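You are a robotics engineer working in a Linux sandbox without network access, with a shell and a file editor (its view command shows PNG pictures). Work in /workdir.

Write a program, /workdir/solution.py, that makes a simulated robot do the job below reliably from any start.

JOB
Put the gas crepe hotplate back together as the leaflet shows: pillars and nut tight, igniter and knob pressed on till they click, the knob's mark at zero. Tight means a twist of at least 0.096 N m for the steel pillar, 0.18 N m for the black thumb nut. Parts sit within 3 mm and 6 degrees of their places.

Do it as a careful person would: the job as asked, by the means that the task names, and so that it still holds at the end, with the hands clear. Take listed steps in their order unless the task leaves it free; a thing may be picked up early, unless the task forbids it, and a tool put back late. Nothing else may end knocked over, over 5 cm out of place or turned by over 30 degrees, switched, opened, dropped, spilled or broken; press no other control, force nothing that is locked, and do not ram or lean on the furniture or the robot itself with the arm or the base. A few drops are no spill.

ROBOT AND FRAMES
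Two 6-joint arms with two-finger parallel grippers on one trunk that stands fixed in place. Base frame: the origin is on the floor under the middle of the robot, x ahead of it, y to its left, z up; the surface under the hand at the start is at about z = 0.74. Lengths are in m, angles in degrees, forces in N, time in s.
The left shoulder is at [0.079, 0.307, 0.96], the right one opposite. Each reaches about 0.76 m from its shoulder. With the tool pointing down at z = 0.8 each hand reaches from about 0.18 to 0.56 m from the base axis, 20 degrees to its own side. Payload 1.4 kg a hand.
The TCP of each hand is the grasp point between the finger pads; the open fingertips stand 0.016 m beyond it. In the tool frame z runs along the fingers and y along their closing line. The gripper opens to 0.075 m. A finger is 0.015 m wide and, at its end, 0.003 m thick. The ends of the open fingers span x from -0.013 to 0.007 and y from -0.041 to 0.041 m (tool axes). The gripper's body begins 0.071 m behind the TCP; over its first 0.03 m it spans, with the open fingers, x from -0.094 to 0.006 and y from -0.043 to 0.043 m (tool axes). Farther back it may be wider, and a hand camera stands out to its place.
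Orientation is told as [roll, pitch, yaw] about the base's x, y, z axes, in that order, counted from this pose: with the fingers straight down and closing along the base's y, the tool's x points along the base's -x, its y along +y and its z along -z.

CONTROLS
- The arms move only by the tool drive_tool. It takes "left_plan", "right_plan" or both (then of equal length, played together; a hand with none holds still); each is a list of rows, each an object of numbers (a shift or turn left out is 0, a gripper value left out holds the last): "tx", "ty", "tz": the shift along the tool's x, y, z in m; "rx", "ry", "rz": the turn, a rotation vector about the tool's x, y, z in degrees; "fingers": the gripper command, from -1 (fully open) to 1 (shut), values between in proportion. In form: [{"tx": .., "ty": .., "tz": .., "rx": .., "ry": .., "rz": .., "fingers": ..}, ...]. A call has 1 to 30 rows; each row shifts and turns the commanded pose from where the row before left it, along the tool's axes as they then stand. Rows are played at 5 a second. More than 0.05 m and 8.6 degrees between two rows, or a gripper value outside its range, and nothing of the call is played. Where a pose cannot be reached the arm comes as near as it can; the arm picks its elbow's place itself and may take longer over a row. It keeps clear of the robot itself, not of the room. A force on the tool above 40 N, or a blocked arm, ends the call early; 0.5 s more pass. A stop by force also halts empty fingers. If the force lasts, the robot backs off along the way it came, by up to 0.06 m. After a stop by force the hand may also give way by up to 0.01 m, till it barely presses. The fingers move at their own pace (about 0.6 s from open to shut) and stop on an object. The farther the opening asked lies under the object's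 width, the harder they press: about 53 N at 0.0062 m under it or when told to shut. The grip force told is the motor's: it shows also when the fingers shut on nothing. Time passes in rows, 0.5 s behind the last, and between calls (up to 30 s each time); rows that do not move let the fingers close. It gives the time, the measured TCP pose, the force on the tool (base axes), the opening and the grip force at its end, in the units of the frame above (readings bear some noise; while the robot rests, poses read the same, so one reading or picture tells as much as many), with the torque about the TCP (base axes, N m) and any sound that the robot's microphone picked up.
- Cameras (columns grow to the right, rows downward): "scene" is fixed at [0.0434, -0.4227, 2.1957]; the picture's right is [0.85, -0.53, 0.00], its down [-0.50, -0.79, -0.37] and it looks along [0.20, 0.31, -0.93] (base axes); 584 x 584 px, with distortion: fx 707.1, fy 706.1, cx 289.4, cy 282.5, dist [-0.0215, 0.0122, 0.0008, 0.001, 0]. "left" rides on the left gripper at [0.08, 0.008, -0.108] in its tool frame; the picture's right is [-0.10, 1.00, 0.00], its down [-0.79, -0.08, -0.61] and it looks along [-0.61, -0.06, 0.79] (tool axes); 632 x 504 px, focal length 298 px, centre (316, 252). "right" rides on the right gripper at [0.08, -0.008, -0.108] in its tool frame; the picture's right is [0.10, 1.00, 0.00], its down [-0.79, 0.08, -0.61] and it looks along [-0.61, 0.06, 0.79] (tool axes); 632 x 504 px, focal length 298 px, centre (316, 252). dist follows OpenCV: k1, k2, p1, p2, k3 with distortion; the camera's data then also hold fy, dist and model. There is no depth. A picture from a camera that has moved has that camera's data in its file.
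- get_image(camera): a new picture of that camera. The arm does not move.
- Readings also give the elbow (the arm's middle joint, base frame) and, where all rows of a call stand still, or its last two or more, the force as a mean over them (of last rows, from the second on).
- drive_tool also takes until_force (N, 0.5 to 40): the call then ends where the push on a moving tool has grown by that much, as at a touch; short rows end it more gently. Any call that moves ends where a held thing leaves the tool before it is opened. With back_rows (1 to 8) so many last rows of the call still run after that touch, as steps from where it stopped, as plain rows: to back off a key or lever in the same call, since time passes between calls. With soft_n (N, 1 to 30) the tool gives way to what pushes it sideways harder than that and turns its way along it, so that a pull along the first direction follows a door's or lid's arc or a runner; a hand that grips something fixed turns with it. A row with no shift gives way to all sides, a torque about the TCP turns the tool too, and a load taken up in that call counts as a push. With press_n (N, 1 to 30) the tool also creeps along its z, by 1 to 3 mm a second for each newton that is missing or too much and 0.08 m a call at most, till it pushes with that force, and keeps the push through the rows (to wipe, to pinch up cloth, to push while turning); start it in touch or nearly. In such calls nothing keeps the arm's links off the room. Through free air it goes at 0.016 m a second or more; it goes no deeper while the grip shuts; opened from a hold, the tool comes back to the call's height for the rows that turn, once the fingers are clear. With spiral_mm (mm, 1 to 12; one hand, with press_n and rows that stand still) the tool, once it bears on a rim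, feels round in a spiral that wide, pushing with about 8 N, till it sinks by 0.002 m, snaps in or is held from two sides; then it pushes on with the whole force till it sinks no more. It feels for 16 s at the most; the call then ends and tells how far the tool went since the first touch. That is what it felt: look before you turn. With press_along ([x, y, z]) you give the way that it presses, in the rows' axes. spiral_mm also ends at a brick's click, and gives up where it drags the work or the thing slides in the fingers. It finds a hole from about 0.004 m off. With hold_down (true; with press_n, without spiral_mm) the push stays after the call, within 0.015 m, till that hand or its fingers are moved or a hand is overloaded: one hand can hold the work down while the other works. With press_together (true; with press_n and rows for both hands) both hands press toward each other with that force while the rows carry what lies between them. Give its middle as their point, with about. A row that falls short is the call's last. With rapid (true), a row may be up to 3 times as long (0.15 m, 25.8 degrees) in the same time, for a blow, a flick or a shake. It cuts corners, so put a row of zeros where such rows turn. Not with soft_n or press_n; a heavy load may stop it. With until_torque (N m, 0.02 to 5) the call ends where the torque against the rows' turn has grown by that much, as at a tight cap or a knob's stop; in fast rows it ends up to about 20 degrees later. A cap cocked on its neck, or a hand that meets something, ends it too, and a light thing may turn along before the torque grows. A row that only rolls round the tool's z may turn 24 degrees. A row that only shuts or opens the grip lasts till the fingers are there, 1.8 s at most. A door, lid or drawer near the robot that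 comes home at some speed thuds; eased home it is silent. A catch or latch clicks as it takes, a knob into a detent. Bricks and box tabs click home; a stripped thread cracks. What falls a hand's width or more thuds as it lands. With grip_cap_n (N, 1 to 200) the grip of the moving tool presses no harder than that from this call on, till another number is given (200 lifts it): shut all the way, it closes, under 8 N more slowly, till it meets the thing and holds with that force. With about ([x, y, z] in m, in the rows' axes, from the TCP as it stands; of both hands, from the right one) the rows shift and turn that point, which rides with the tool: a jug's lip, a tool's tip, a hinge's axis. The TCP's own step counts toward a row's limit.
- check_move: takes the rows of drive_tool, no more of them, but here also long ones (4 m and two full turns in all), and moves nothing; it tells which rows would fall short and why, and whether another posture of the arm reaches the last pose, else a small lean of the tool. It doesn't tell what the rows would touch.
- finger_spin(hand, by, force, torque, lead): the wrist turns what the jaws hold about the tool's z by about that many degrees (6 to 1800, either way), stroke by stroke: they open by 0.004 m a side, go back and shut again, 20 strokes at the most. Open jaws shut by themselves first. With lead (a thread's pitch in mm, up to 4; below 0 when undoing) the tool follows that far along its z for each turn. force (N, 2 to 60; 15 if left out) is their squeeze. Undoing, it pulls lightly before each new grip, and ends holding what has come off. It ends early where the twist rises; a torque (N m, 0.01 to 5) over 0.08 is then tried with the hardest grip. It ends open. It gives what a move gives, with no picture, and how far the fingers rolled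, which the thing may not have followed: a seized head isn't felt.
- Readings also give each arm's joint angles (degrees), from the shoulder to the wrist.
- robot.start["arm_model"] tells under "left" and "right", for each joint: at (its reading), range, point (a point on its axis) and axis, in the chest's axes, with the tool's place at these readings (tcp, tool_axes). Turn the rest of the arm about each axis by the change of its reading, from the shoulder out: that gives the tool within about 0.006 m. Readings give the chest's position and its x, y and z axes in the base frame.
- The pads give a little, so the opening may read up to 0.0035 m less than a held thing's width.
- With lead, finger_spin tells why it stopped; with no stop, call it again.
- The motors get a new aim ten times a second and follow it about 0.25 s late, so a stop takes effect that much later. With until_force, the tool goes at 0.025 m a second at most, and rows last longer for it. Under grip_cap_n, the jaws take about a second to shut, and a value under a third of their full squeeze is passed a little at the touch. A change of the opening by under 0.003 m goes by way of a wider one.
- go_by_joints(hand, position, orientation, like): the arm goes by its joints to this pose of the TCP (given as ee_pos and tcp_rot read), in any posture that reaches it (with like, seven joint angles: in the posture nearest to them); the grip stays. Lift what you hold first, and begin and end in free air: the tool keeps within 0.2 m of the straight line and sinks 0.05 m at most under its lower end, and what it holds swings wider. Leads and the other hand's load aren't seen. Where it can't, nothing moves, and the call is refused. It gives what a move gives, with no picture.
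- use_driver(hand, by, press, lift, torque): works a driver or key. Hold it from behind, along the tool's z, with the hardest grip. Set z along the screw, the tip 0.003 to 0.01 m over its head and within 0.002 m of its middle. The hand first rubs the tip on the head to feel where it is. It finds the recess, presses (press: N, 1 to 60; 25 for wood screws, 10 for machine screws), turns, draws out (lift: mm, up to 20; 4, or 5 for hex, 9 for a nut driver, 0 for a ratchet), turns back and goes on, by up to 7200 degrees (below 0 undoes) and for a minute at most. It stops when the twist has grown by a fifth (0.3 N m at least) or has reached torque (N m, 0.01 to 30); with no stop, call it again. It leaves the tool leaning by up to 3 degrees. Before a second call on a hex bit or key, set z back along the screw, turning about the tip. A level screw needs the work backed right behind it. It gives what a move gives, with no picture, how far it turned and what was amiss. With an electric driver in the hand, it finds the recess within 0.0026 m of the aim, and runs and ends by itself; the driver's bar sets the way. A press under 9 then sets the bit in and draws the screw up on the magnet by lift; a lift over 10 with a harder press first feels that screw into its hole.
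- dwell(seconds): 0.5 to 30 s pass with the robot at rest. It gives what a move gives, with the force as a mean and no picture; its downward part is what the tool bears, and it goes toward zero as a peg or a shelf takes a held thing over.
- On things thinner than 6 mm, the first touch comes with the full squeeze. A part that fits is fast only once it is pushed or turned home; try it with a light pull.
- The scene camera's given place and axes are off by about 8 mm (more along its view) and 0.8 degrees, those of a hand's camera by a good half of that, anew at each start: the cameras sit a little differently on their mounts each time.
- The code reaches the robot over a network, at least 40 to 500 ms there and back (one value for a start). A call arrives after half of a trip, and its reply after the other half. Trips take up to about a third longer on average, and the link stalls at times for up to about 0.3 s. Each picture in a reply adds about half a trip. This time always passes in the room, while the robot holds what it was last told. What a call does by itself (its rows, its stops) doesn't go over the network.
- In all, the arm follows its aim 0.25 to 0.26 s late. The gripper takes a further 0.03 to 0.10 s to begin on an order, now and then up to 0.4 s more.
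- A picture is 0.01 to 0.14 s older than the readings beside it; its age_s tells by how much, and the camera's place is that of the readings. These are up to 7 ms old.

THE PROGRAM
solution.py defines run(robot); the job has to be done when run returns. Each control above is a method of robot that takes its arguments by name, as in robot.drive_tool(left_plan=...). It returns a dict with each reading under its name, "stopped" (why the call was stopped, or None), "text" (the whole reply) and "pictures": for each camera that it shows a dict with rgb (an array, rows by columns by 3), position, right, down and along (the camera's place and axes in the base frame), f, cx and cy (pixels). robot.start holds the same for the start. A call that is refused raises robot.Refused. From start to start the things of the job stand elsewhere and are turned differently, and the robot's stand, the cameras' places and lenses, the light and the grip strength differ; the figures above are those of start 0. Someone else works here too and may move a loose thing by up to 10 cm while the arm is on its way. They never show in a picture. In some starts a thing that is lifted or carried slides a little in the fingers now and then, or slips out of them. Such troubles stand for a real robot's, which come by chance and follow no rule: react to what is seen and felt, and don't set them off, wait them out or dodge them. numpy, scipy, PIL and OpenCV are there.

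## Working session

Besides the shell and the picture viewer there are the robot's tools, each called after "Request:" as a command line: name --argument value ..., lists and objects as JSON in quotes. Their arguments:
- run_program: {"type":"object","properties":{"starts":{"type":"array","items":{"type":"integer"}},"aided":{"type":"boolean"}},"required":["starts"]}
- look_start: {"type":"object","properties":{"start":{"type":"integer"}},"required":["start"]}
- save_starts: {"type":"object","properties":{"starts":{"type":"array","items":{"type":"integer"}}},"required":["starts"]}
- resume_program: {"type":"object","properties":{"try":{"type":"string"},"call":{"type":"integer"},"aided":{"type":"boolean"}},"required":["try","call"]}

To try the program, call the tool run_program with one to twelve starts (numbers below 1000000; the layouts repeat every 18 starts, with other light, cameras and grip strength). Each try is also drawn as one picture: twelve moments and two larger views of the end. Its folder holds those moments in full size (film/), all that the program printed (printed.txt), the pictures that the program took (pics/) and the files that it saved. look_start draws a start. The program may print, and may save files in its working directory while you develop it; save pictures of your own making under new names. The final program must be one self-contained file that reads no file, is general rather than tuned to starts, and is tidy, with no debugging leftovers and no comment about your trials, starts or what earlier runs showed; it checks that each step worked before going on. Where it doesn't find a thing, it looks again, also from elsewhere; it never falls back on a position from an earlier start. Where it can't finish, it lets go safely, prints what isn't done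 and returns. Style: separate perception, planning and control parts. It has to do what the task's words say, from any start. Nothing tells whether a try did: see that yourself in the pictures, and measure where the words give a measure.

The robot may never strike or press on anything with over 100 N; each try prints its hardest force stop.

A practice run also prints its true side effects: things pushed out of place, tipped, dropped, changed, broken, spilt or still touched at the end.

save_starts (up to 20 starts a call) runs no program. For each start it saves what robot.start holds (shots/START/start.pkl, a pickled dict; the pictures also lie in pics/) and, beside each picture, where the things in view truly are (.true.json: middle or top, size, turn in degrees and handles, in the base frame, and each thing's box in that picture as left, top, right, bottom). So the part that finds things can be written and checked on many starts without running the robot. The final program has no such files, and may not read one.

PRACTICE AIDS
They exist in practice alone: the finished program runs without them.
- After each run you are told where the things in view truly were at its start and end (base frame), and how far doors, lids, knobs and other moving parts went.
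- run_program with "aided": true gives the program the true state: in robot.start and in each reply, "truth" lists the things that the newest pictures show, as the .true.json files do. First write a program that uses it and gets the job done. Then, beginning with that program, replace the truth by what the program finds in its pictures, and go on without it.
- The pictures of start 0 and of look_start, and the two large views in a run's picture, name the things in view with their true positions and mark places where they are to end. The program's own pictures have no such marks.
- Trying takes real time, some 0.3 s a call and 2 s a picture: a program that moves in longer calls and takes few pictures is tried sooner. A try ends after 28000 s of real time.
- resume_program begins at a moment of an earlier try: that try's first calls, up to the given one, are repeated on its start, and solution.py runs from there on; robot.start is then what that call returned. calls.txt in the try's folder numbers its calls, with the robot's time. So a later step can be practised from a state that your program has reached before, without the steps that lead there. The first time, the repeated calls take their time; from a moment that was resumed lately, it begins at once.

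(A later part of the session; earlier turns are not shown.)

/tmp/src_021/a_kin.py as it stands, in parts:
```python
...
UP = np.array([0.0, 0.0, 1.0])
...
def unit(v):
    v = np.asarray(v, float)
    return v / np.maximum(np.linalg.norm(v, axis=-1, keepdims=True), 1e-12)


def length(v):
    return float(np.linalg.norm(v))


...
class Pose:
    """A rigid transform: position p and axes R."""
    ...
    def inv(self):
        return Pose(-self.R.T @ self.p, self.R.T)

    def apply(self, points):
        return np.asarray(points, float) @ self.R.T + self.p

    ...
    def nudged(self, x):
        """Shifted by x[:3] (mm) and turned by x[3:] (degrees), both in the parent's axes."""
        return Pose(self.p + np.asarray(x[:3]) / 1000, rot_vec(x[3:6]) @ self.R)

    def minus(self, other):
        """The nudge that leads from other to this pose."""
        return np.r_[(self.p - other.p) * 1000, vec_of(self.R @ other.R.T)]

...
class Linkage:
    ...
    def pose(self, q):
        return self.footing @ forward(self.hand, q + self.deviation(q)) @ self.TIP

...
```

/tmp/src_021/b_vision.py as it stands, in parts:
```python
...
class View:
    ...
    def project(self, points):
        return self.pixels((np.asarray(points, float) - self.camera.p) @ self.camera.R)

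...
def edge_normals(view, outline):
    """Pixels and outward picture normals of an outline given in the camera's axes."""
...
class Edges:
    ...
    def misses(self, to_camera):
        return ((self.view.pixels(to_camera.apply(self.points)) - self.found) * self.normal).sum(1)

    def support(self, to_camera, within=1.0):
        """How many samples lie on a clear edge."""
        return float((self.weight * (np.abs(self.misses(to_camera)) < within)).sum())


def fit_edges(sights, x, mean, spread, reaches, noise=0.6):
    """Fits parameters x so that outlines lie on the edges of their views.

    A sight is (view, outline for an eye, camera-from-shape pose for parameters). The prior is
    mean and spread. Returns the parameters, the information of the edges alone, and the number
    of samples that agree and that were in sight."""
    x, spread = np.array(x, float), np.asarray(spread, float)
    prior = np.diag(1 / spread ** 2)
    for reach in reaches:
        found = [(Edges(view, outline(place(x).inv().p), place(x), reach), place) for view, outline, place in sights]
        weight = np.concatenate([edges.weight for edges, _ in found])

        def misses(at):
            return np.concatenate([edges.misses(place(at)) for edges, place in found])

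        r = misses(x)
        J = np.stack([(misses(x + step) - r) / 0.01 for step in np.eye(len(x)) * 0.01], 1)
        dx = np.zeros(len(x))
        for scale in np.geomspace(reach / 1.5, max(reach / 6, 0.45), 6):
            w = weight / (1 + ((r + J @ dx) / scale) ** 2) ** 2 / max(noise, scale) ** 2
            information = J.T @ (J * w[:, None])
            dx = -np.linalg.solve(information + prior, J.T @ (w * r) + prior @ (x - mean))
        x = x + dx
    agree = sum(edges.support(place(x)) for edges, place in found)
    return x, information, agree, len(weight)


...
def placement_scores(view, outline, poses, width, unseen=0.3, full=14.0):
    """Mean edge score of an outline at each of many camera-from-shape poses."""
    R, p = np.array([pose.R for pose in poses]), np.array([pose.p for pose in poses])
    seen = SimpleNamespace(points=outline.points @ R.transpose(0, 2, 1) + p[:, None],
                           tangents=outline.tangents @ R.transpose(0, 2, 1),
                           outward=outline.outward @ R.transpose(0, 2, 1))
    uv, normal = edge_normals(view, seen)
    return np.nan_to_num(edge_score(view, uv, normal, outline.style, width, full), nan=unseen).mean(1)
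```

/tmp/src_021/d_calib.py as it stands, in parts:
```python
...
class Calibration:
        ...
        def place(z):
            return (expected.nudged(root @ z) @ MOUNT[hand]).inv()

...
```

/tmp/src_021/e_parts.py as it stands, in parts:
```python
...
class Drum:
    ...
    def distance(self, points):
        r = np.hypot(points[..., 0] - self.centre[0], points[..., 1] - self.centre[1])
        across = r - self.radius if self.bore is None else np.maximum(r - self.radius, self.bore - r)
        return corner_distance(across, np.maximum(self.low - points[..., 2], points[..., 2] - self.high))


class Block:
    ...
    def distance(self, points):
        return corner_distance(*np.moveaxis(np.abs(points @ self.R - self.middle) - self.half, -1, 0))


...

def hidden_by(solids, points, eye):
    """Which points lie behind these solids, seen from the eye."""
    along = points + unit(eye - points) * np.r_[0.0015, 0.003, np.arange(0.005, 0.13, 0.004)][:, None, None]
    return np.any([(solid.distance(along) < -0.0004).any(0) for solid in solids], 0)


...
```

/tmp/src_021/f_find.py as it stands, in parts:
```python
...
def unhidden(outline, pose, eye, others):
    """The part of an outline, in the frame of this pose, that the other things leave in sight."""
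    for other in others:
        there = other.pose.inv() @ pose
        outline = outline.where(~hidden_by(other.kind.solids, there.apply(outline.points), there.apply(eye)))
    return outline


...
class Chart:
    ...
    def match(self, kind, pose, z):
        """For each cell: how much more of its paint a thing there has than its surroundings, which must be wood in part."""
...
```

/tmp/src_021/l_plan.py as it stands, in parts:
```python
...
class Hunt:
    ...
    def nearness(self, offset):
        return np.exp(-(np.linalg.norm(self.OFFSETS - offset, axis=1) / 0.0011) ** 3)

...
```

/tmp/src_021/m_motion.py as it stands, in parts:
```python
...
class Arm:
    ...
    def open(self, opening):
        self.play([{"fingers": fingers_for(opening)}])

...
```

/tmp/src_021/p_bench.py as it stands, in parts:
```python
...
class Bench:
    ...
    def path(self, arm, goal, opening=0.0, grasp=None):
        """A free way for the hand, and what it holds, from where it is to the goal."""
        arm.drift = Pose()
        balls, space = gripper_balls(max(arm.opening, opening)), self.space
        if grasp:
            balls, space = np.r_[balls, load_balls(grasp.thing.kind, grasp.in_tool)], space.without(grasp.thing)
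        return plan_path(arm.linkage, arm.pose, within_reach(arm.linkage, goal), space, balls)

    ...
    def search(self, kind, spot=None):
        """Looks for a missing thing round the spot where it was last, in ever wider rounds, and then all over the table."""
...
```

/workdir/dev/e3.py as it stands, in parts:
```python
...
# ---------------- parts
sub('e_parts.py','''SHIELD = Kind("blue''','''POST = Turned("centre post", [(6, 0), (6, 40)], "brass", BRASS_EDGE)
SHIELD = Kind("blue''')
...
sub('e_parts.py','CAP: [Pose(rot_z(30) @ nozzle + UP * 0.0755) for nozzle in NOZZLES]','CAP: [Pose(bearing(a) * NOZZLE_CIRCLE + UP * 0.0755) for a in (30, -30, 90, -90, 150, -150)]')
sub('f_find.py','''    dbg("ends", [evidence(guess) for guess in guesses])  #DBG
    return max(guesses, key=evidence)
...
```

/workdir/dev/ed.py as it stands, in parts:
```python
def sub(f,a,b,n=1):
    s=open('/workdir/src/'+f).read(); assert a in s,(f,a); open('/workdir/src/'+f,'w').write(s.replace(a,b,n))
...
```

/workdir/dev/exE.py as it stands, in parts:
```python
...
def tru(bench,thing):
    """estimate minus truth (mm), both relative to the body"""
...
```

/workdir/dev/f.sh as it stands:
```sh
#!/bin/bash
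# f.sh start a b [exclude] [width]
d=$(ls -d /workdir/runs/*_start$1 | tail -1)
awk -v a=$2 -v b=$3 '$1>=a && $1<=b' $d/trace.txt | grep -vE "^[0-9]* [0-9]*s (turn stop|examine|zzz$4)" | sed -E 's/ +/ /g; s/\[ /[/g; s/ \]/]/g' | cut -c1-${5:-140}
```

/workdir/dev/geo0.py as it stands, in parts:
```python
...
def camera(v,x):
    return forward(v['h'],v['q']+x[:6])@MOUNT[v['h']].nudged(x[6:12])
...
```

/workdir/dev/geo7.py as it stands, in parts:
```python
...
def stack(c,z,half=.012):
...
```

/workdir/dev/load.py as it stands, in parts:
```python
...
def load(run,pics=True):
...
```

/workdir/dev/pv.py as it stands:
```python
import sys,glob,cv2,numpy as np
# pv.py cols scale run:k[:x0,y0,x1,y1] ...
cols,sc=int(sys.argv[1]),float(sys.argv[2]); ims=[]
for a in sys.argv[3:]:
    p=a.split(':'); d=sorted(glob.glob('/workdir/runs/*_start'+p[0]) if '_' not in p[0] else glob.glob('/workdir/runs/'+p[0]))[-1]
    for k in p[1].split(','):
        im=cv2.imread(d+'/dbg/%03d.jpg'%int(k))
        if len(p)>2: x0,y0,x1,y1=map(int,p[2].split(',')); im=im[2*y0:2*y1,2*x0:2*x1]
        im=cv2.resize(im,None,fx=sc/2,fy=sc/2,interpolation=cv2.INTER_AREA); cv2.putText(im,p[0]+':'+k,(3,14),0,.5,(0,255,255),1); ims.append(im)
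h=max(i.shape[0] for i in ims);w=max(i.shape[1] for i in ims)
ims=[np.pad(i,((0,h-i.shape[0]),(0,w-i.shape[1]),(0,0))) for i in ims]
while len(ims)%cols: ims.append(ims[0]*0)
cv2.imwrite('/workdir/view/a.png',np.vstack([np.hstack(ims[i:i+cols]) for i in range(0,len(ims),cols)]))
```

```bash
cd /workdir; dev/f.sh 133 373 400 "" 170; echo; dev/f.sh 134 490 515 "" 170; echo; grep -n "== blue" runs/021_start139/trace.txt | cut -c1-40
```

```text
373 989s search blue drip shield 0.13 [456.1 -149.6 740.6] 0.0 0.7074760774041988 tru [-1.2 -1.5 0.] T0 Y-89 z0 
373 989s == blue drip shield left True cost 1.1 lean 8/8 [456.1 -149.6 740.6] 
376 1000s watch 0.89/80 [-0. 0.6 0.7 -0.1 -0.4 -0.] tru [-1.3 -0.9 0.7] T0 Y-89 z0 #48
378 1003s watch 0.73/96 [-0.2 0.4 0.2 -0. 0.1 -0.1] tru [-1.5 -0.6 0.9] T0 Y-89 z0 #49
381 1013s down [0.2 0.2 -0.3 0. -0.1 0.] q [41.1 64.6 55.4 53.8 86.4 69.2] 
382 1014s grip 4.4 51.6 
383 1014s in hand 0.59|0.61/90 [-0.9 1. -0.9 0.6 0.4 -0.4] #50
384 1016s lifted [-5.5 6.4 -12.5 1.5 1.7 0.1] [6.3, -5.5, -4.0] 
387 1024s in hand 0.54|0.55/90 [0.3 0.4 -0.6 0.4 0.1 0.2] #51
387 1024s sight True drift [0.6 0.7 -0.1 0.2 0.1 0.1] part [-7.2 0.9 69.8 -0.2 2.4 0.6] tru [1.2 1.5 -0.2] T2 Y-22 z106 
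390 1030s in hand 0.54|0.58/90 [0.1 0.4 -0.7 0.5 0.1 0.2] #52
390 1030s sight True drift [0.3 1.2 -0.3 0.1 0.1 0.1] part [-0.6 -0.5 60.2 -0.2 0.2 -0.2] tru [0.5 1.2 0.2] T0 Y-22 z99 
391 1034s over [0.7 0.2 58.4 0.1 0. 0.1] q [-18. 25.1 102.2 45.5 88.6 77.9] 
392 1036s lower 48.4 [-0.9 0.1 49.1 0.1 -0.1 -0.2] 
393 1038s lower 38.4 [1.5 0.4 40.8 0.1 -0.2 -0.1] 
394 1040s lower 28.4 [0.9 -0.5 30.1 0.1 -0.2 -0.2] 
395 1042s lower 18.4 [1.6 0.3 20.1 0.1 -0.2 -0.1] 
396 1044s lower 8.4 [1.2 0.3 9.5 0.1 -0.1 0.] 
397 1046s lower -1.6 [1.5 -0.1 4.7 0. 0. -0.1] 
398 1048s lower -7.0 [1.8 -0.2 4.9 0.1 -0.2 -0.1] 
399 1051s dab [-1.3 0.1] [1.7 -1. 5. 0.2 -0.3 -0.1] 
400 1054s dab [-2.3 0.6] [0.8 0.1 5.6 -0. -0.4 0.] 

490 1150s body 3 3 [588.6 23. 740.5] 0.26878612783980316 
490 1150s == blue drip shield right True cost 1.7 lean 8/8 [700. -320. 740.4] 
492 1155s watch 0.86/83 [-3.7 0.8 0.7 0.3 -0.3 -0.1] tru [4.1 -0.2 0.7] T0 Y97 z0 #55
494 1158s watch 0.79/81 [-0.5 0.6 -0. -0.1 -0. -0.2] tru [3.6 0.4 0.6] T0 Y97 z0 #56
495 1162s down [0.1 0.1 -0.7 -0.2 0.1 -0.2] q [-0.1 69.9 45.2 56.7 89.1 -97.7] 
496 1163s grip 2.4 54.2 
497 1163s in hand 0.30|0.65/92 [2.8 2.3 -1.1 0.7 0. 2.1] #57
498 1165s lifted [-9.1 0.7 -15.1 -0.1 2.5 0.] [-0.1, 0.9, -3.2] 
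500 1171s in hand 0.66|0.66/91 [0.6 0.2 -0.6 0.2 -0.2 0.4] #58
500 1171s sight True drift [-0.5 0.1 -1.2 -0.1 0.5 0.1] part [-8.4 -1.9 69.8 -0.8 2.3 0.6] tru [0.5 0.2 0.8] T2 Y128 z105 
503 1177s in hand 0.65|0.65/92 [0.6 0.2 -0.6 0.3 -0.2 0.4] #59
503 1177s sight True drift [-0.4 0.2 -0.6 -0. 0.4 0.1] part [0.2 -1.5 57.5 -0.1 0.2 -0.2] tru [0.8 -0.5 0.5] T0 Y127 z96 
506 1185s over [0.9 -0.6 59. 0.1 -0.2 -0.2] q [33.8 59.2 43.4 67.9 89.6 -91.6] 
507 1187s lower 49.0 [-1.6 -1.2 42.3 -0.5 0.4 0.1] 
508 1189s lower 39.0 [-0.6 0.6 37.4 -0. 0.1 0.] 
509 1191s lower 29.0 [-0.7 0.4 26.2 -0.1 0.2 0.2] 
510 1193s lower 19.0 [0.7 -0.3 18.6 -0.2 0. 0.1] 
511 1195s lower 9.0 [0.8 -0.5 18.2 -0.3 -0.2 0.] 
512 1198s dab [-0.8 0.7] [0.2 0.9 19. 0.1 -0.4 0.] 
513 1201s dab [-1.5 -0.4] [-0.4 1.2 18.5 -0. -0.4 0.] 
514 1204s dab [-1.7 -1.6] [0.1 0.6 19.1 -0.1 -0.7 0.] 
515 1207s dab [-2.1 -2.3] [-0.7 -0.9 18.5 -0. -0.9 0.] 

144:300 888s == blue drip shield right T
```

```bash
cd /workdir; dev/f.sh 139 306 325 "|watch|down" 120; dev/f.sh 133 476 500 "|watch|down|in hand|dab" 150 | tail -12; python3 dev/pv.py 3 1 133:52 134:59 >/dev/null; grep -n "PAN_\|HEX_TOP\|POST_TOP\|PIN_\|STUD_" src/c_shapes.py | head -5
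```

```text
306 905s grip 4.7 49.7 
307 905s in hand 0.48|0.56/77 [2.9 0.8 0.5 0.3 0.3 -2.5] #34
308 907s lifted [-10.3 1.8 -11.8 0.3 2.2 0.] [-0.6, 0.8, -2.6] 
310 913s in hand 0.59|0.59/77 [0.2 0.1 -0.1 -0.2 -0.2 -0.] #35
310 913s sight True drift [0.5 -0.5 -1.1 -0.1 -0.3 -0.1] part [-5.7 -4.6 68.6 -1.6 1.5 -0.4] tru [3. -0.6 -1.4] T3 Y-54 
313 918s in hand 0.58|0.57/77 [0.2 0. -0.1 -0.2 -0.2 -0.1] #36
313 918s sight True drift [0.3 -0.4 -1.2 -0.1 -0.2 -0.1] part [-0.3 -0.4 60.4 0.1 0.2 -0.2] tru [3.2 -0.6 -1.6] T1 Y-54 
314 921s over [0.2 0.3 57.8 -0.1 0.1 0.] q [17.9 34.1 86.8 46.7 86.4 85.5] 
315 923s lower 47.8 [0.5 -0.1 51.7 0.2 -0.3 0.1] 
316 925s lower 37.8 [0.4 0.3 39.2 0.2 -0.3 -0.1] 
317 927s lower 27.8 [1.6 -0.2 31.8 0.1 -0.5 -0.2] 
318 930s lower 17.8 [2. 0.2 23.2 0.1 -0.5 -0.1] 
319 932s lower 7.8 [1.1 -0.4 11.8 -0. -0.3 0.] 
320 934s lower -2.2 [1.7 1. 5.9 0. -0.6 0.2] 
321 936s dab [-0.9 -0.5] [1.4 0.9 5.7 0.1 -0.7 0.2] 
322 939s dab [-2. -0.9] [1.4 -0.7 5.6 0.2 -0.7 0.1] 
323 942s dab [-2.7 -0.6] [1.2 -0.4 5.4 0.1 -0.7 -0.2] 
324 945s dab [-3.4 -0.4] [1. 0. 5.8 0.2 -0.9 -0.2] 
325 948s dab [-3.6 -0.4] [0.4 0.7 5.3 0.1 -0.9 -0.1] 
476 1243s lifted [-7.5 5.2 -6.7 1.4 1.8 -0.] [0.3, -1.3, -2.7] 
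478 1249s sight True drift [0.2 0.3 0.4 -0.1 -0. -0.] part [-7.3 1.9 70.6 1.3 2. 1.4] tru [2.1 -0.7 -0.4] T2 Y-49 z108 
481 1255s sight True drift [-0. 1.4 0.2 -0.1 0.1 0.1] part [0.2 0.3 60.6 0.1 0.1 0.1] tru [2.3 -1.1 -0.4] T0 Y-51 z101 
483 1261s over [0. 0.5 58.8 0.2 -0. -0.] q [-9.3 22.7 105. 46.1 85.7 -104.8] 
484 1264s lower 48.8 [-0.2 -0.8 50.2 -0. -0.1 0.1] 
485 1266s lower 38.8 [1. -0.7 41.4 -0.1 -0.2 -0.] 
486 1268s lower 28.8 [1.2 -0.2 29.9 -0.1 -0.4 -0.1] 
487 1270s lower 18.8 [1.7 -0.5 20.9 0. -0.4 -0.2] 
488 1272s lower 8.8 [1.8 -0. 9.3 -0. -0.1 0.1] 
489 1274s lower -1.2 [2.8 -0.2 5. 0. -0.4 -0.1] 
490 1276s lower -7.0 [2.9 -0.1 4.5 0.1 -0.4 -0.] 
498 1298s lower -7.0 [6. -1.3 1.6 0.1 -0.9 -0.2] 
6:PAN_RADIUS, PAN_WALL, PAN_FLOOR, PAN_RIM = 0.116, 0.1102, 0.040, 0.070
7:STUD_CIRCLE, STUD_TOP, PIN_TOP = 0.097, 0.050, 0.052
8:STUD_HEADINGS, PIN_HEADING = (0, 120, 240), 180
9:HEX_TOP, POST_TOP = 0.080, 0.094
54:    t = (PAN_RIM - points[:, 2]) / np.maximum(eye[2] - points[:, 2], 1e-3)
```

View /workdir/view/a.png

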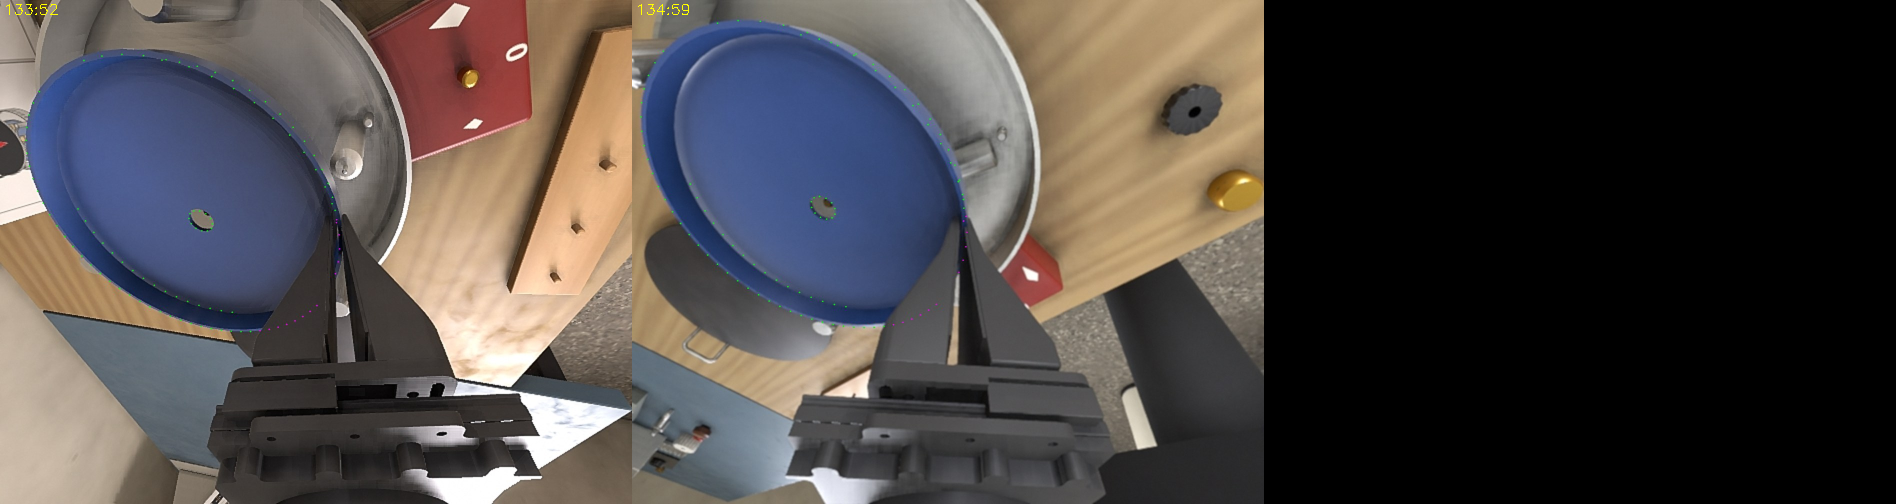

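```bash
cd /workdir; cat > dev/z2.py <<'E'
import re,glob,sys
for f in sorted(sum((glob.glob('/workdir/runs/%s*/trace.txt'%r) for r in sys.argv[2:]),[])):
    on=False;o=[]
    for l in open(f):
        if ' == ' in l:
            on=sys.argv[1] in l and 'True' in l
            if on: o.append('|')
        if not on: continue
        m=re.search(r' (lower (-[\d.]+)|dab \[.*?\]) \[(.*?)\]',l)
        if m:
            v=m[3].split(); 
            if m[2] or len(o)<7: o.append(('%s,%s,%s'%tuple(v[:3])))
        m=re.search(r' check (\w+) ([\d.]+).*?\[(.*?)\] tru.* (T\d+) .* (z\d+)',l)
        if m: o.append('CHK %s %s %s'%(m[3].split()[2],m[4],m[5]))
    if o: print(f.split('/')[-2][9:],' '.join(o)[:190])
E
python3 dev/z2.py shield 019 020 021
```

```text
113 | -1.5,-0.3,1.5 -0.7,0.4,-0.1 CHK 0.7 T0 z40
114 | 0.8,2.1,1.7 1.7,1.4,1.3 CHK 0.6 T0 z40
121 | 0.3,-0.5,39.9 -0.9,0.1,39. 0.4,0.5,39.9 -1.2,0.3,38.4 1.1,-2.,40.1 0.4,-1.4,40.7 -3.6,0.8,4.6 -3.4,0.2,4.3 -7.4,-0.8,2.7 CHK 0.2 T0 z40
127 | -2.1,1.2,0.4 -0.9,0.7,-1.1 CHK 0.6 T0 z40
128 | 1.1,1.3,14.6 3.4,1.4,1.2 3.3,0.7,-0.1 CHK 0.6 T0 z40
131 | | -0.4,0.5,21.6 -0.3,0.7,21.6 0.2,-0.8,15.5 -1.5,1.8,0.2 -1.8,2.,0. CHK 0.7 T0 z40
132 | 1.2,0.2,4. 1.,-0.6,3.7 CHK 0.3 T0 z40
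133 | | 1.5,-0.1,4.7 1.8,-0.2,4.9 1.7,-1.,5. 0.8,0.1,5.6 0.6,0.7,5.5 1.1,0.9,4.7 1.4,1.1,4.5 1.9,0.2,5. 2.2,-0.5,5.3 1.9,-0.7,1.1 2.1,-1.7,1.8 | 2.8,-0.2,5. 2.9,-0.1,4.5 6.,-1.3,1.6 CHK 0.6 T0 z
134 | 2.3,2.6,37.6 2.,1.,38.7 1.,0.3,39.8 1.4,0.8,39.3 0.1,2.7,39.3 0.9,1.9,39.6 4.,1.5,2. 3.9,1.,2. | 3.2,-0.2,2. | 0.6,1.5,16.8 2.6,0.3,1.4 |
135 | 0.5,0.5,4.6 0.5,0.3,3.9 CHK 0.6 T0 z40
139 | 1.7,1.,5.9 1.4,0.9,5.7 1.4,-0.7,5.6 1.2,-0.4,5.4 1.,0.,5.8 0.4,0.7,5.3 2.4,0.,5.3 2.3,0.3,4.7 3.,-0.5,3.2 CHK 0.3 T0 z40
140 | 3.5,-0.1,-0.6 CHK 0.8 T0 z40
141 | -0.6,0.6,5.4 0.2,-0.2,5.4 -0.,-0.4,6.6 0.,-0.1,5.4 0.,0.,5.6 0.7,-0.7,4.5 -2.8,-1.9,3.9 CHK 0.4 T0 z40
144 | 0.1,2.8,2.4 0.2,2.2,0.3 CHK 0.6 T0 z40
```

```bash
cd /workdir; cat > dev/z3.py <<'E'
import re,glob,sys
import numpy as np
V=lambda s:np.array([float(x) for x in s.split()])
for f in sorted(sum((glob.glob('/workdir/runs/%s*/trace.txt'%r) for r in sys.argv[1:]),[])):
    L=open(f).read().split('\n')
    for i,l in enumerate(L):
        m=re.match(r'\d+ (\d+)s == (.*?) (left|right) (True|False) .*lean (\d+)/(\d+)',l)
        if m: kind,lean,n=m[2].split()[-1][:3],m[6],0
        m=re.search(r'in hand ([\d.]+)\|([\d.]+)/\d+ \[(.*?)\] (SLID)?',l)
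        if m:
            n+=1; t=re.search(r'sight True.* tru \[(.*?)\] T(\d+)',L[i+1])
            if t and n==2 and (m[4] and np.abs(V(m[3])).max()>2 or np.abs(V(t[1])).max()>5): print(f.split('/')[-2][9:],kind,lean,m[1],m[2],re.sub(' +',' ',m[3]),m[4] and 'S','tru',re.sub(' +',' ',t[1]),'T'+t[2],l.split()[-1])
E
python3 dev/z3.py 014 015 016 017 018 019 020 021; sed -n 1,75p src/a_kin.py | grep -n -A7 "def nudged\|def minus"
```

```text
113 bur 20 0.38 0.38 -0.2 0.1 0.1 0.2 0.1 -0.1 None tru -1.2 -2.8 -6.3 T0 #40
113 cap 30 0.48 0.80 -1.7 -0.5 2.2 -2.9 -5.1 -1.  S tru  1.2 -0.5 -0.6 T0 #62
121 pil 37 0.23 0.86 -1.6 0.3 -5.1 -0.8 9.8 -2.  S tru  6.8 2.5 -2.1 T2 #4
127 cap 0 0.65 0.90 -1.3 -0.1 2.2 0.7 -0.5 0.  S tru -0.7 -0.7 1.5 T3 #81
128 pil 44 0.51 0.87  4.2 -0.2 -0.1 0.3 0.1 -1.5 S tru -0.7 -0. -0.1 T1 #19
128 ign 65 0.77 0.99  2.3 -0.1 0.5 0.2 0. -0.1 S tru -0.3 2.2 0.7 T3 #43
128 nut 44 0.59 0.92  3.4 0.7 -1.9 1.7 3.1 -1.3 S tru -1.9 -0.9 0.3 T3 #69
128 cap 54 0.56 0.73  0.8 -0.6 0.9 -0.1 -5.9 -0.1 S tru  0.2 -1.5 0.1 T1 #77
128 cap 54 0.45 0.74  0.1 0.1 0.9 0.4 -4.6 0.  S tru  0.4 -3. -1.9 T2 #91
128 cap 50 0.47 0.69  0.3 -0.4 -0.8 -0.1 -3.9 -0.  S tru  0.5 -0.4 -0.9 T0 #101
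129 pil 44 0.33 0.33  0. -1.2 0.1 -0.9 -0. -0.2 None tru 10.4 -4.4 18.8 T5 #8
131 nut 20 0.68 0.86  2.7 -0.2 -3.6 -3.6 -6.1 0.1 S tru -0.6 -0.1 -3.2 T1 #78
131 cap 38 0.06 0.21  -0.6 -0.4 -13.2 0.4 -5.7 -2.2 S tru  -1.9 -58.8 32.8 T0 #126
132 nut 50 0.29 0.90  0. 0.3 2.5 -0. -0.8 0.1 S tru -0.6 -0.9 0.5 T0 #46
132 cap 44 0.40 0.70  0.6 0.2 0.7 0.4 -3.8 -0.  S tru  1.9 -1.1 -0.1 T1 #52
132 cap 20 0.67 0.90  0.6 -0.3 -3.2 -0.4 -0.9 -0.  S tru  1. -0.6 -1.4 T2 #68
132 cap 37 0.44 0.67  0.5 0.1 0.8 0.3 -4.9 0.  S tru -2.5 0.6 -0.6 T2 #84
132 cap 30 0.46 0.64  0.3 -0.2 0.6 -0.1 -3.5 0.1 S tru -0.5 -2.2 0.7 T1 #92
133 shi 8 0.24 0.52 -2.4 0.3 -2.7 -0.3 1.8 1.1 S tru  2.1 -0.7 -0.4 T2 #60
133 cap 30 0.71 0.85 -1.3 -0.2 1.4 -1.4 -1.8 6.4 S tru  0. 0.1 -0.2 T7 #97
133 cap 44 0.34 0.78 -2.9 0.8 2.2 0.6 0.8 -1.2 S tru -1.1 0.3 0.5 T1 #113
133 cap 0 0.77 0.91  0. 0.4 2.4 1.5 -13.7 -4.  S tru  1.3 -2.1 3.  T1 #121
133 cap 30 0.49 0.74 -0.8 0.1 0. 0.3 -5.7 0.  S tru  1.4 -0.2 1.2 T1 #132
134 pil 70 0.55 0.71  8.5 -0.8 1.9 0.1 -3.9 1.4 S tru  8. -1.9 1.6 T2 #29
134 shi 45 0.50 0.49 -0.2 -0.2 -0.6 -0.5 0. 0.1 None tru  5. 5.7 -0.8 T3 #49
135 sle 0 0.50 0.96 -1.5 -0.1 2.7 -0. 1.7 -0.  S tru  0.8 -0.3 0.7 T1 #39
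135 cap 0 0.54 0.86 -1.2 -0.2 2.1 -0.6 2.8 0.  S tru  1.4 -0.1 3.3 T1 #86
139 pil 37 0.38 0.82 -9.4 0.5 1.6 0.3 9. 0.  S tru  6.6 0.4 -2.8 T1 #5
139 ign 20 0.81 0.94 -3.6 -0.2 3.3 -0.2 4.5 0.  S tru  3.7 0.3 -1.  T1 #29
139 sle 10 0.55 0.95 -1.4 0.3 2.5 -0. 2.3 0.  S tru 1.9 0.3 2.1 T0 #43
140 cap 10 0.72 0.87 -0.3 -0.3 0.8 0.3 -2.3 -0.1 S tru  1.1 -0.7 -0.1 T3 #61
140 cap 54 0.55 0.89 -7. -0.2 1.2 0.8 -0.4 -1.4 S tru -0.2 -7. -0.7 T1 #77
140 cap 0 0.44 0.63 -1. 0. 3.3 0.4 -6.3 -0.  S tru 1.2 1.4 2.1 T3 #101
140 cap 30 0.34 0.53 -1. -0.3 0.2 0.2 -2.8 0.1 S tru  2.3 -0.1 -1.2 T0 #112
140 cap 0 0.62 0.84  1.9 0.4 -2.5 0.7 -0.7 -0.  S tru -0.9 -2.9 2.8 T1 #121
140 cap 0 0.17 0.56  3.7 1.4 12.1 5.3 -4.7 2.  S tru -4. 0.9 4.  T4 #129
141 sle 50 0.02 1.00  2.8 -0.6 4.2 -0.1 0.1 -0.2 S tru  1.2 0.5 -0.6 T1 #52
141 nut 54 0.10 0.91 -0.3 -0.6 2.5 -1.3 1.4 -0.  S tru -1.4 3.5 -0.7 T3 #64
141 cap 30 0.44 0.70  0.2 -0.6 1.2 -3.6 -8. -1.2 S tru -1. 0.2 -0.3 T0 #118
144 sle 44 0.77 1.00 -1.2 0.3 0.8 0.4 -1.6 0.1 S tru  5.4 0.5 -1.6 T2 #47
144 cap 10 0.73 0.88 -0.6 -0. 2. 0.8 -2.8 0.  S tru -0.2 0.3 0.9 T1 #66
144 cap 10 0.63 0.83 -1. 0.1 1.7 0.1 -2.2 -0.  S tru -1.5 0.8 0.7 T1 #74
144 cap 10 0.67 0.81 -0.4 0. 1.9 -0.4 -2.2 -0.  S tru 0.9 0.4 1.8 T0 #98
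```

```bash
cd /workdir; grep -n -A6 "def nudged\|def minus" src/a_kin.py; cat dev/ed.py; cat > src/g_track.py <<'E'
# ======================================================================================
# Perception: following one part from picture to picture
# ======================================================================================

SWELL, SWELL_CHANGE = 0.3, 0.2


class Track(Thing):
    """A thing with the covariance of its shift (mm) and turn (degrees), about its middle and along its own axes.

    A seventh unknown tells by how many pixels its picture is swollen, so that its size is not taken for nearness."""

    def __init__(self, kind, pose, covariance=None, swell=0.0):
        super().__init__(kind, pose)
        self.covariance = np.diag([1e-4] * 6 + [SWELL ** 2]) if covariance is None else covariance
        self.swell, self.share, self.count, self.surprise = swell, 0.0, 0, 0.0

    @property
    def frame(self):
        return Pose(self.middle, self.pose.R)

    def at(self, pose):
        return Track(self.kind, pose, self.covariance, self.swell)

    def loosened(self, spread, pivot=None):
        """The track after a chance shift and turn, about a pivot and along its axes."""
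        there = self.frame.inv() @ (pivot or Pose(self.middle))
        J = np.stack([(there @ Pose().nudged(d) @ there.inv()).minus(Pose()) / 0.01 for d in np.eye(6) * 0.01], 1) * spread
        more = np.pad(J @ J.T, (0, 1)) + np.diag([0] * 6 + [SWELL_CHANGE ** 2])
        return Track(self.kind, self.pose, self.covariance + more, self.swell)

    def fitted(self, view, others=(), reaches=(4, 3, 2), guesses=0):
        """The track after this view. For a thing that may be far off, the fit also starts from the best of so many guesses."""
        root, frame, to_camera = np.linalg.cholesky(self.covariance), self.frame, view.camera.inv()
        from_frame, starts = frame.inv() @ self.pose, np.zeros((1, 7))

        def moved(z):
            return frame @ Pose().nudged(root[:6] @ z) @ from_frame

        def fit(start):
            sight = view, lambda eye: unhidden(self.kind.outline(eye), moved(start), eye, others), lambda z: to_camera @ moved(z)
            z, information, agree, count = fit_edges([sight], start, 0, np.ones(7), reaches, 0.9, lambda z: self.swell + root[6] @ z)
            after = Track(self.kind, moved(z), root @ np.linalg.inv(information + np.eye(7)) @ root.T, self.swell + root[6] @ z)
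            after.share, after.count, after.surprise = agree / (count + 3), count, length(z)
            return after

        if guesses:
            tried = np.random.default_rng(0).normal(size=(guesses, 7)) * 1.3
            eye = self.pose.inv().apply(view.camera.p)
            scores = placement_scores(view, unhidden(self.kind.outline(eye), self.pose, eye, others), [to_camera @ moved(z) for z in tried], 3)
            starts = np.r_[starts, tried[np.argsort(-scores)[:4]]]
        return max(map(fit, starts), key=lambda after: after.share - 0.01 * after.surprise ** 2)

    def pixels_from(self, other, view):
        """How far its outline lies from that of another track in a view, at the most."""
        outline = self.kind.outline(self.pose.inv().apply(view.camera.p))
        uv, normal = edge_normals(view, outline.moved(view.camera.inv() @ self.pose))
        return np.abs(((view.project(other.pose.apply(outline.points)) - uv) * normal).sum(1)).max()

    @property
    def foot_covariance(self):
        """That of its foot's place on the level plane, in square mm."""
        lever = np.radians(np.cross(np.eye(3), -UP * self.kind.height * 500)).T
        J = self.pose.R[:2] @ np.c_[np.eye(3), lever, np.zeros(3)]
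        return J @ self.covariance @ J.T
E
cd dev; cat > e1.py <<'E'
from ed import *
sub('b_vision.py','''    def support(self, to_camera, within=1.0):
        """How many samples lie on a clear edge."""
        return float((self.weight * (np.abs(self.misses(to_camera)) < within)).sum())''','''    def support(self, to_camera, within=1.0, swell=0.0):
        """How many samples lie on a clear edge."""
        return float((self.weight * (np.abs(self.misses(to_camera) + swell) < within)).sum())''')
sub('b_vision.py','def fit_edges(sights, x, mean, spread, reaches, noise=0.6):','def fit_edges(sights, x, mean, spread, reaches, noise=0.6, swell=lambda x: 0.0):')
sub('b_vision.py','for edges, place in found])\n\n        r =','for edges, place in found]) + swell(at)\n\n        r =')
sub('b_vision.py','agree = sum(edges.support(place(x)) for edges, place in found)','agree = sum(edges.support(place(x), 1.0, swell(x)) for edges, place in found)')
sub('b_vision.py','''    """Mean edge score of an outline at each of many camera-from-shape poses."""
''','''    """Mean edge score of an outline at each of many camera-from-shape poses."""
    if not len(outline):
        return np.zeros(len(poses))
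''')
sub('e_parts.py','''def hidden_by(solids, points, eye):
    """Which points lie behind these solids, seen from the eye."""
    along = points + unit(eye - points) * np.r_[0.0015, 0.003, np.arange(0.005, 0.13, 0.004)][:, None, None]
    return np.any([(solid.distance(along) < -0.0004).any(0) for solid in solids], 0)''','''def hidden_by(solids, points, eye, margin=0.0):
    """Which points lie behind these solids, or within a margin beside them, seen from the eye."""
    ways = np.r_[0.0015, 0.003, np.arange(0.005, 0.13, 0.004)][:, None]
    along, gaps = points + unit(eye - points) * ways[..., None], np.minimum(0.15 * ways, margin) - 0.0004
    return np.any([(solid.distance(along) < gaps).any(0) for solid in solids], 0)''')
sub('f_find.py','there.apply(outline.points), there.apply(eye)))','there.apply(outline.points), there.apply(eye), 0.0025))')
E
PYTHONPATH=. python3 e1.py; python3 - <<'E'
import sys; sys.path.insert(0,'/workdir/dev')
from load import load
L=load('021_start141',False)
for e in L:
    if e[1]=='get_image' and e[0]>700: print(e[3]['truth'][:3]); break
E
```

```text
104:    def nudged(self, x):
105-        """Shifted by x[:3] (mm) and turned by x[3:] (degrees), both in the parent's axes."""
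106-        return Pose(self.p + np.asarray(x[:3]) / 1000, rot_vec(x[3:6]) @ self.R)
107-
108:    def minus(self, other):
109-        """The nudge that leads from other to this pose."""
110-        return np.r_[(self.p - other.p) * 1000, vec_of(self.R @ other.R.T)]
111-
112-    def blend(self, other, t):
113-        return self.nudged(other.minus(self) * t)
114-
def sub(f,a,b,n=1):
    s=open('/workdir/src/'+f).read(); assert a in s,(f,a); open('/workdir/src/'+f,'w').write(s.replace(a,b,n))
def cut(f,a,b,new):
    """replace from marker a up to (not including) marker b (None: end of file)"""
    s=open('/workdir/src/'+f).read(); i=s.index(a); j=len(s) if b is None else s.index(b,i+1); open('/workdir/src/'+f,'w').write(s[:i]+new+s[j:])
[{'name': 'hotplate body', 'centre': [0.536, 0.021, 0.787], 'size': [0.232, 0.32, 0.094], 'yaw': -87.0, 'tilt': 0, 'foot_top_z': [0.74, 0.834]}, {'name': 'blue drip shield', 'centre': [0.556, 0.023, 0.789], 'size': [0.16, 0.156, 0.018], 'yaw': -66.0, 'tilt': 0, 'foot_top_z': [0.78, 0.798]}, {'name': 'copper sleeve', 'centre': [0.556, 0.022, 0.794], 'size': [0.025, 0.024, 0.02], 'yaw': -55.0, 'tilt': 0, 'foot_top_z': [0.784, 0.804]}]
```

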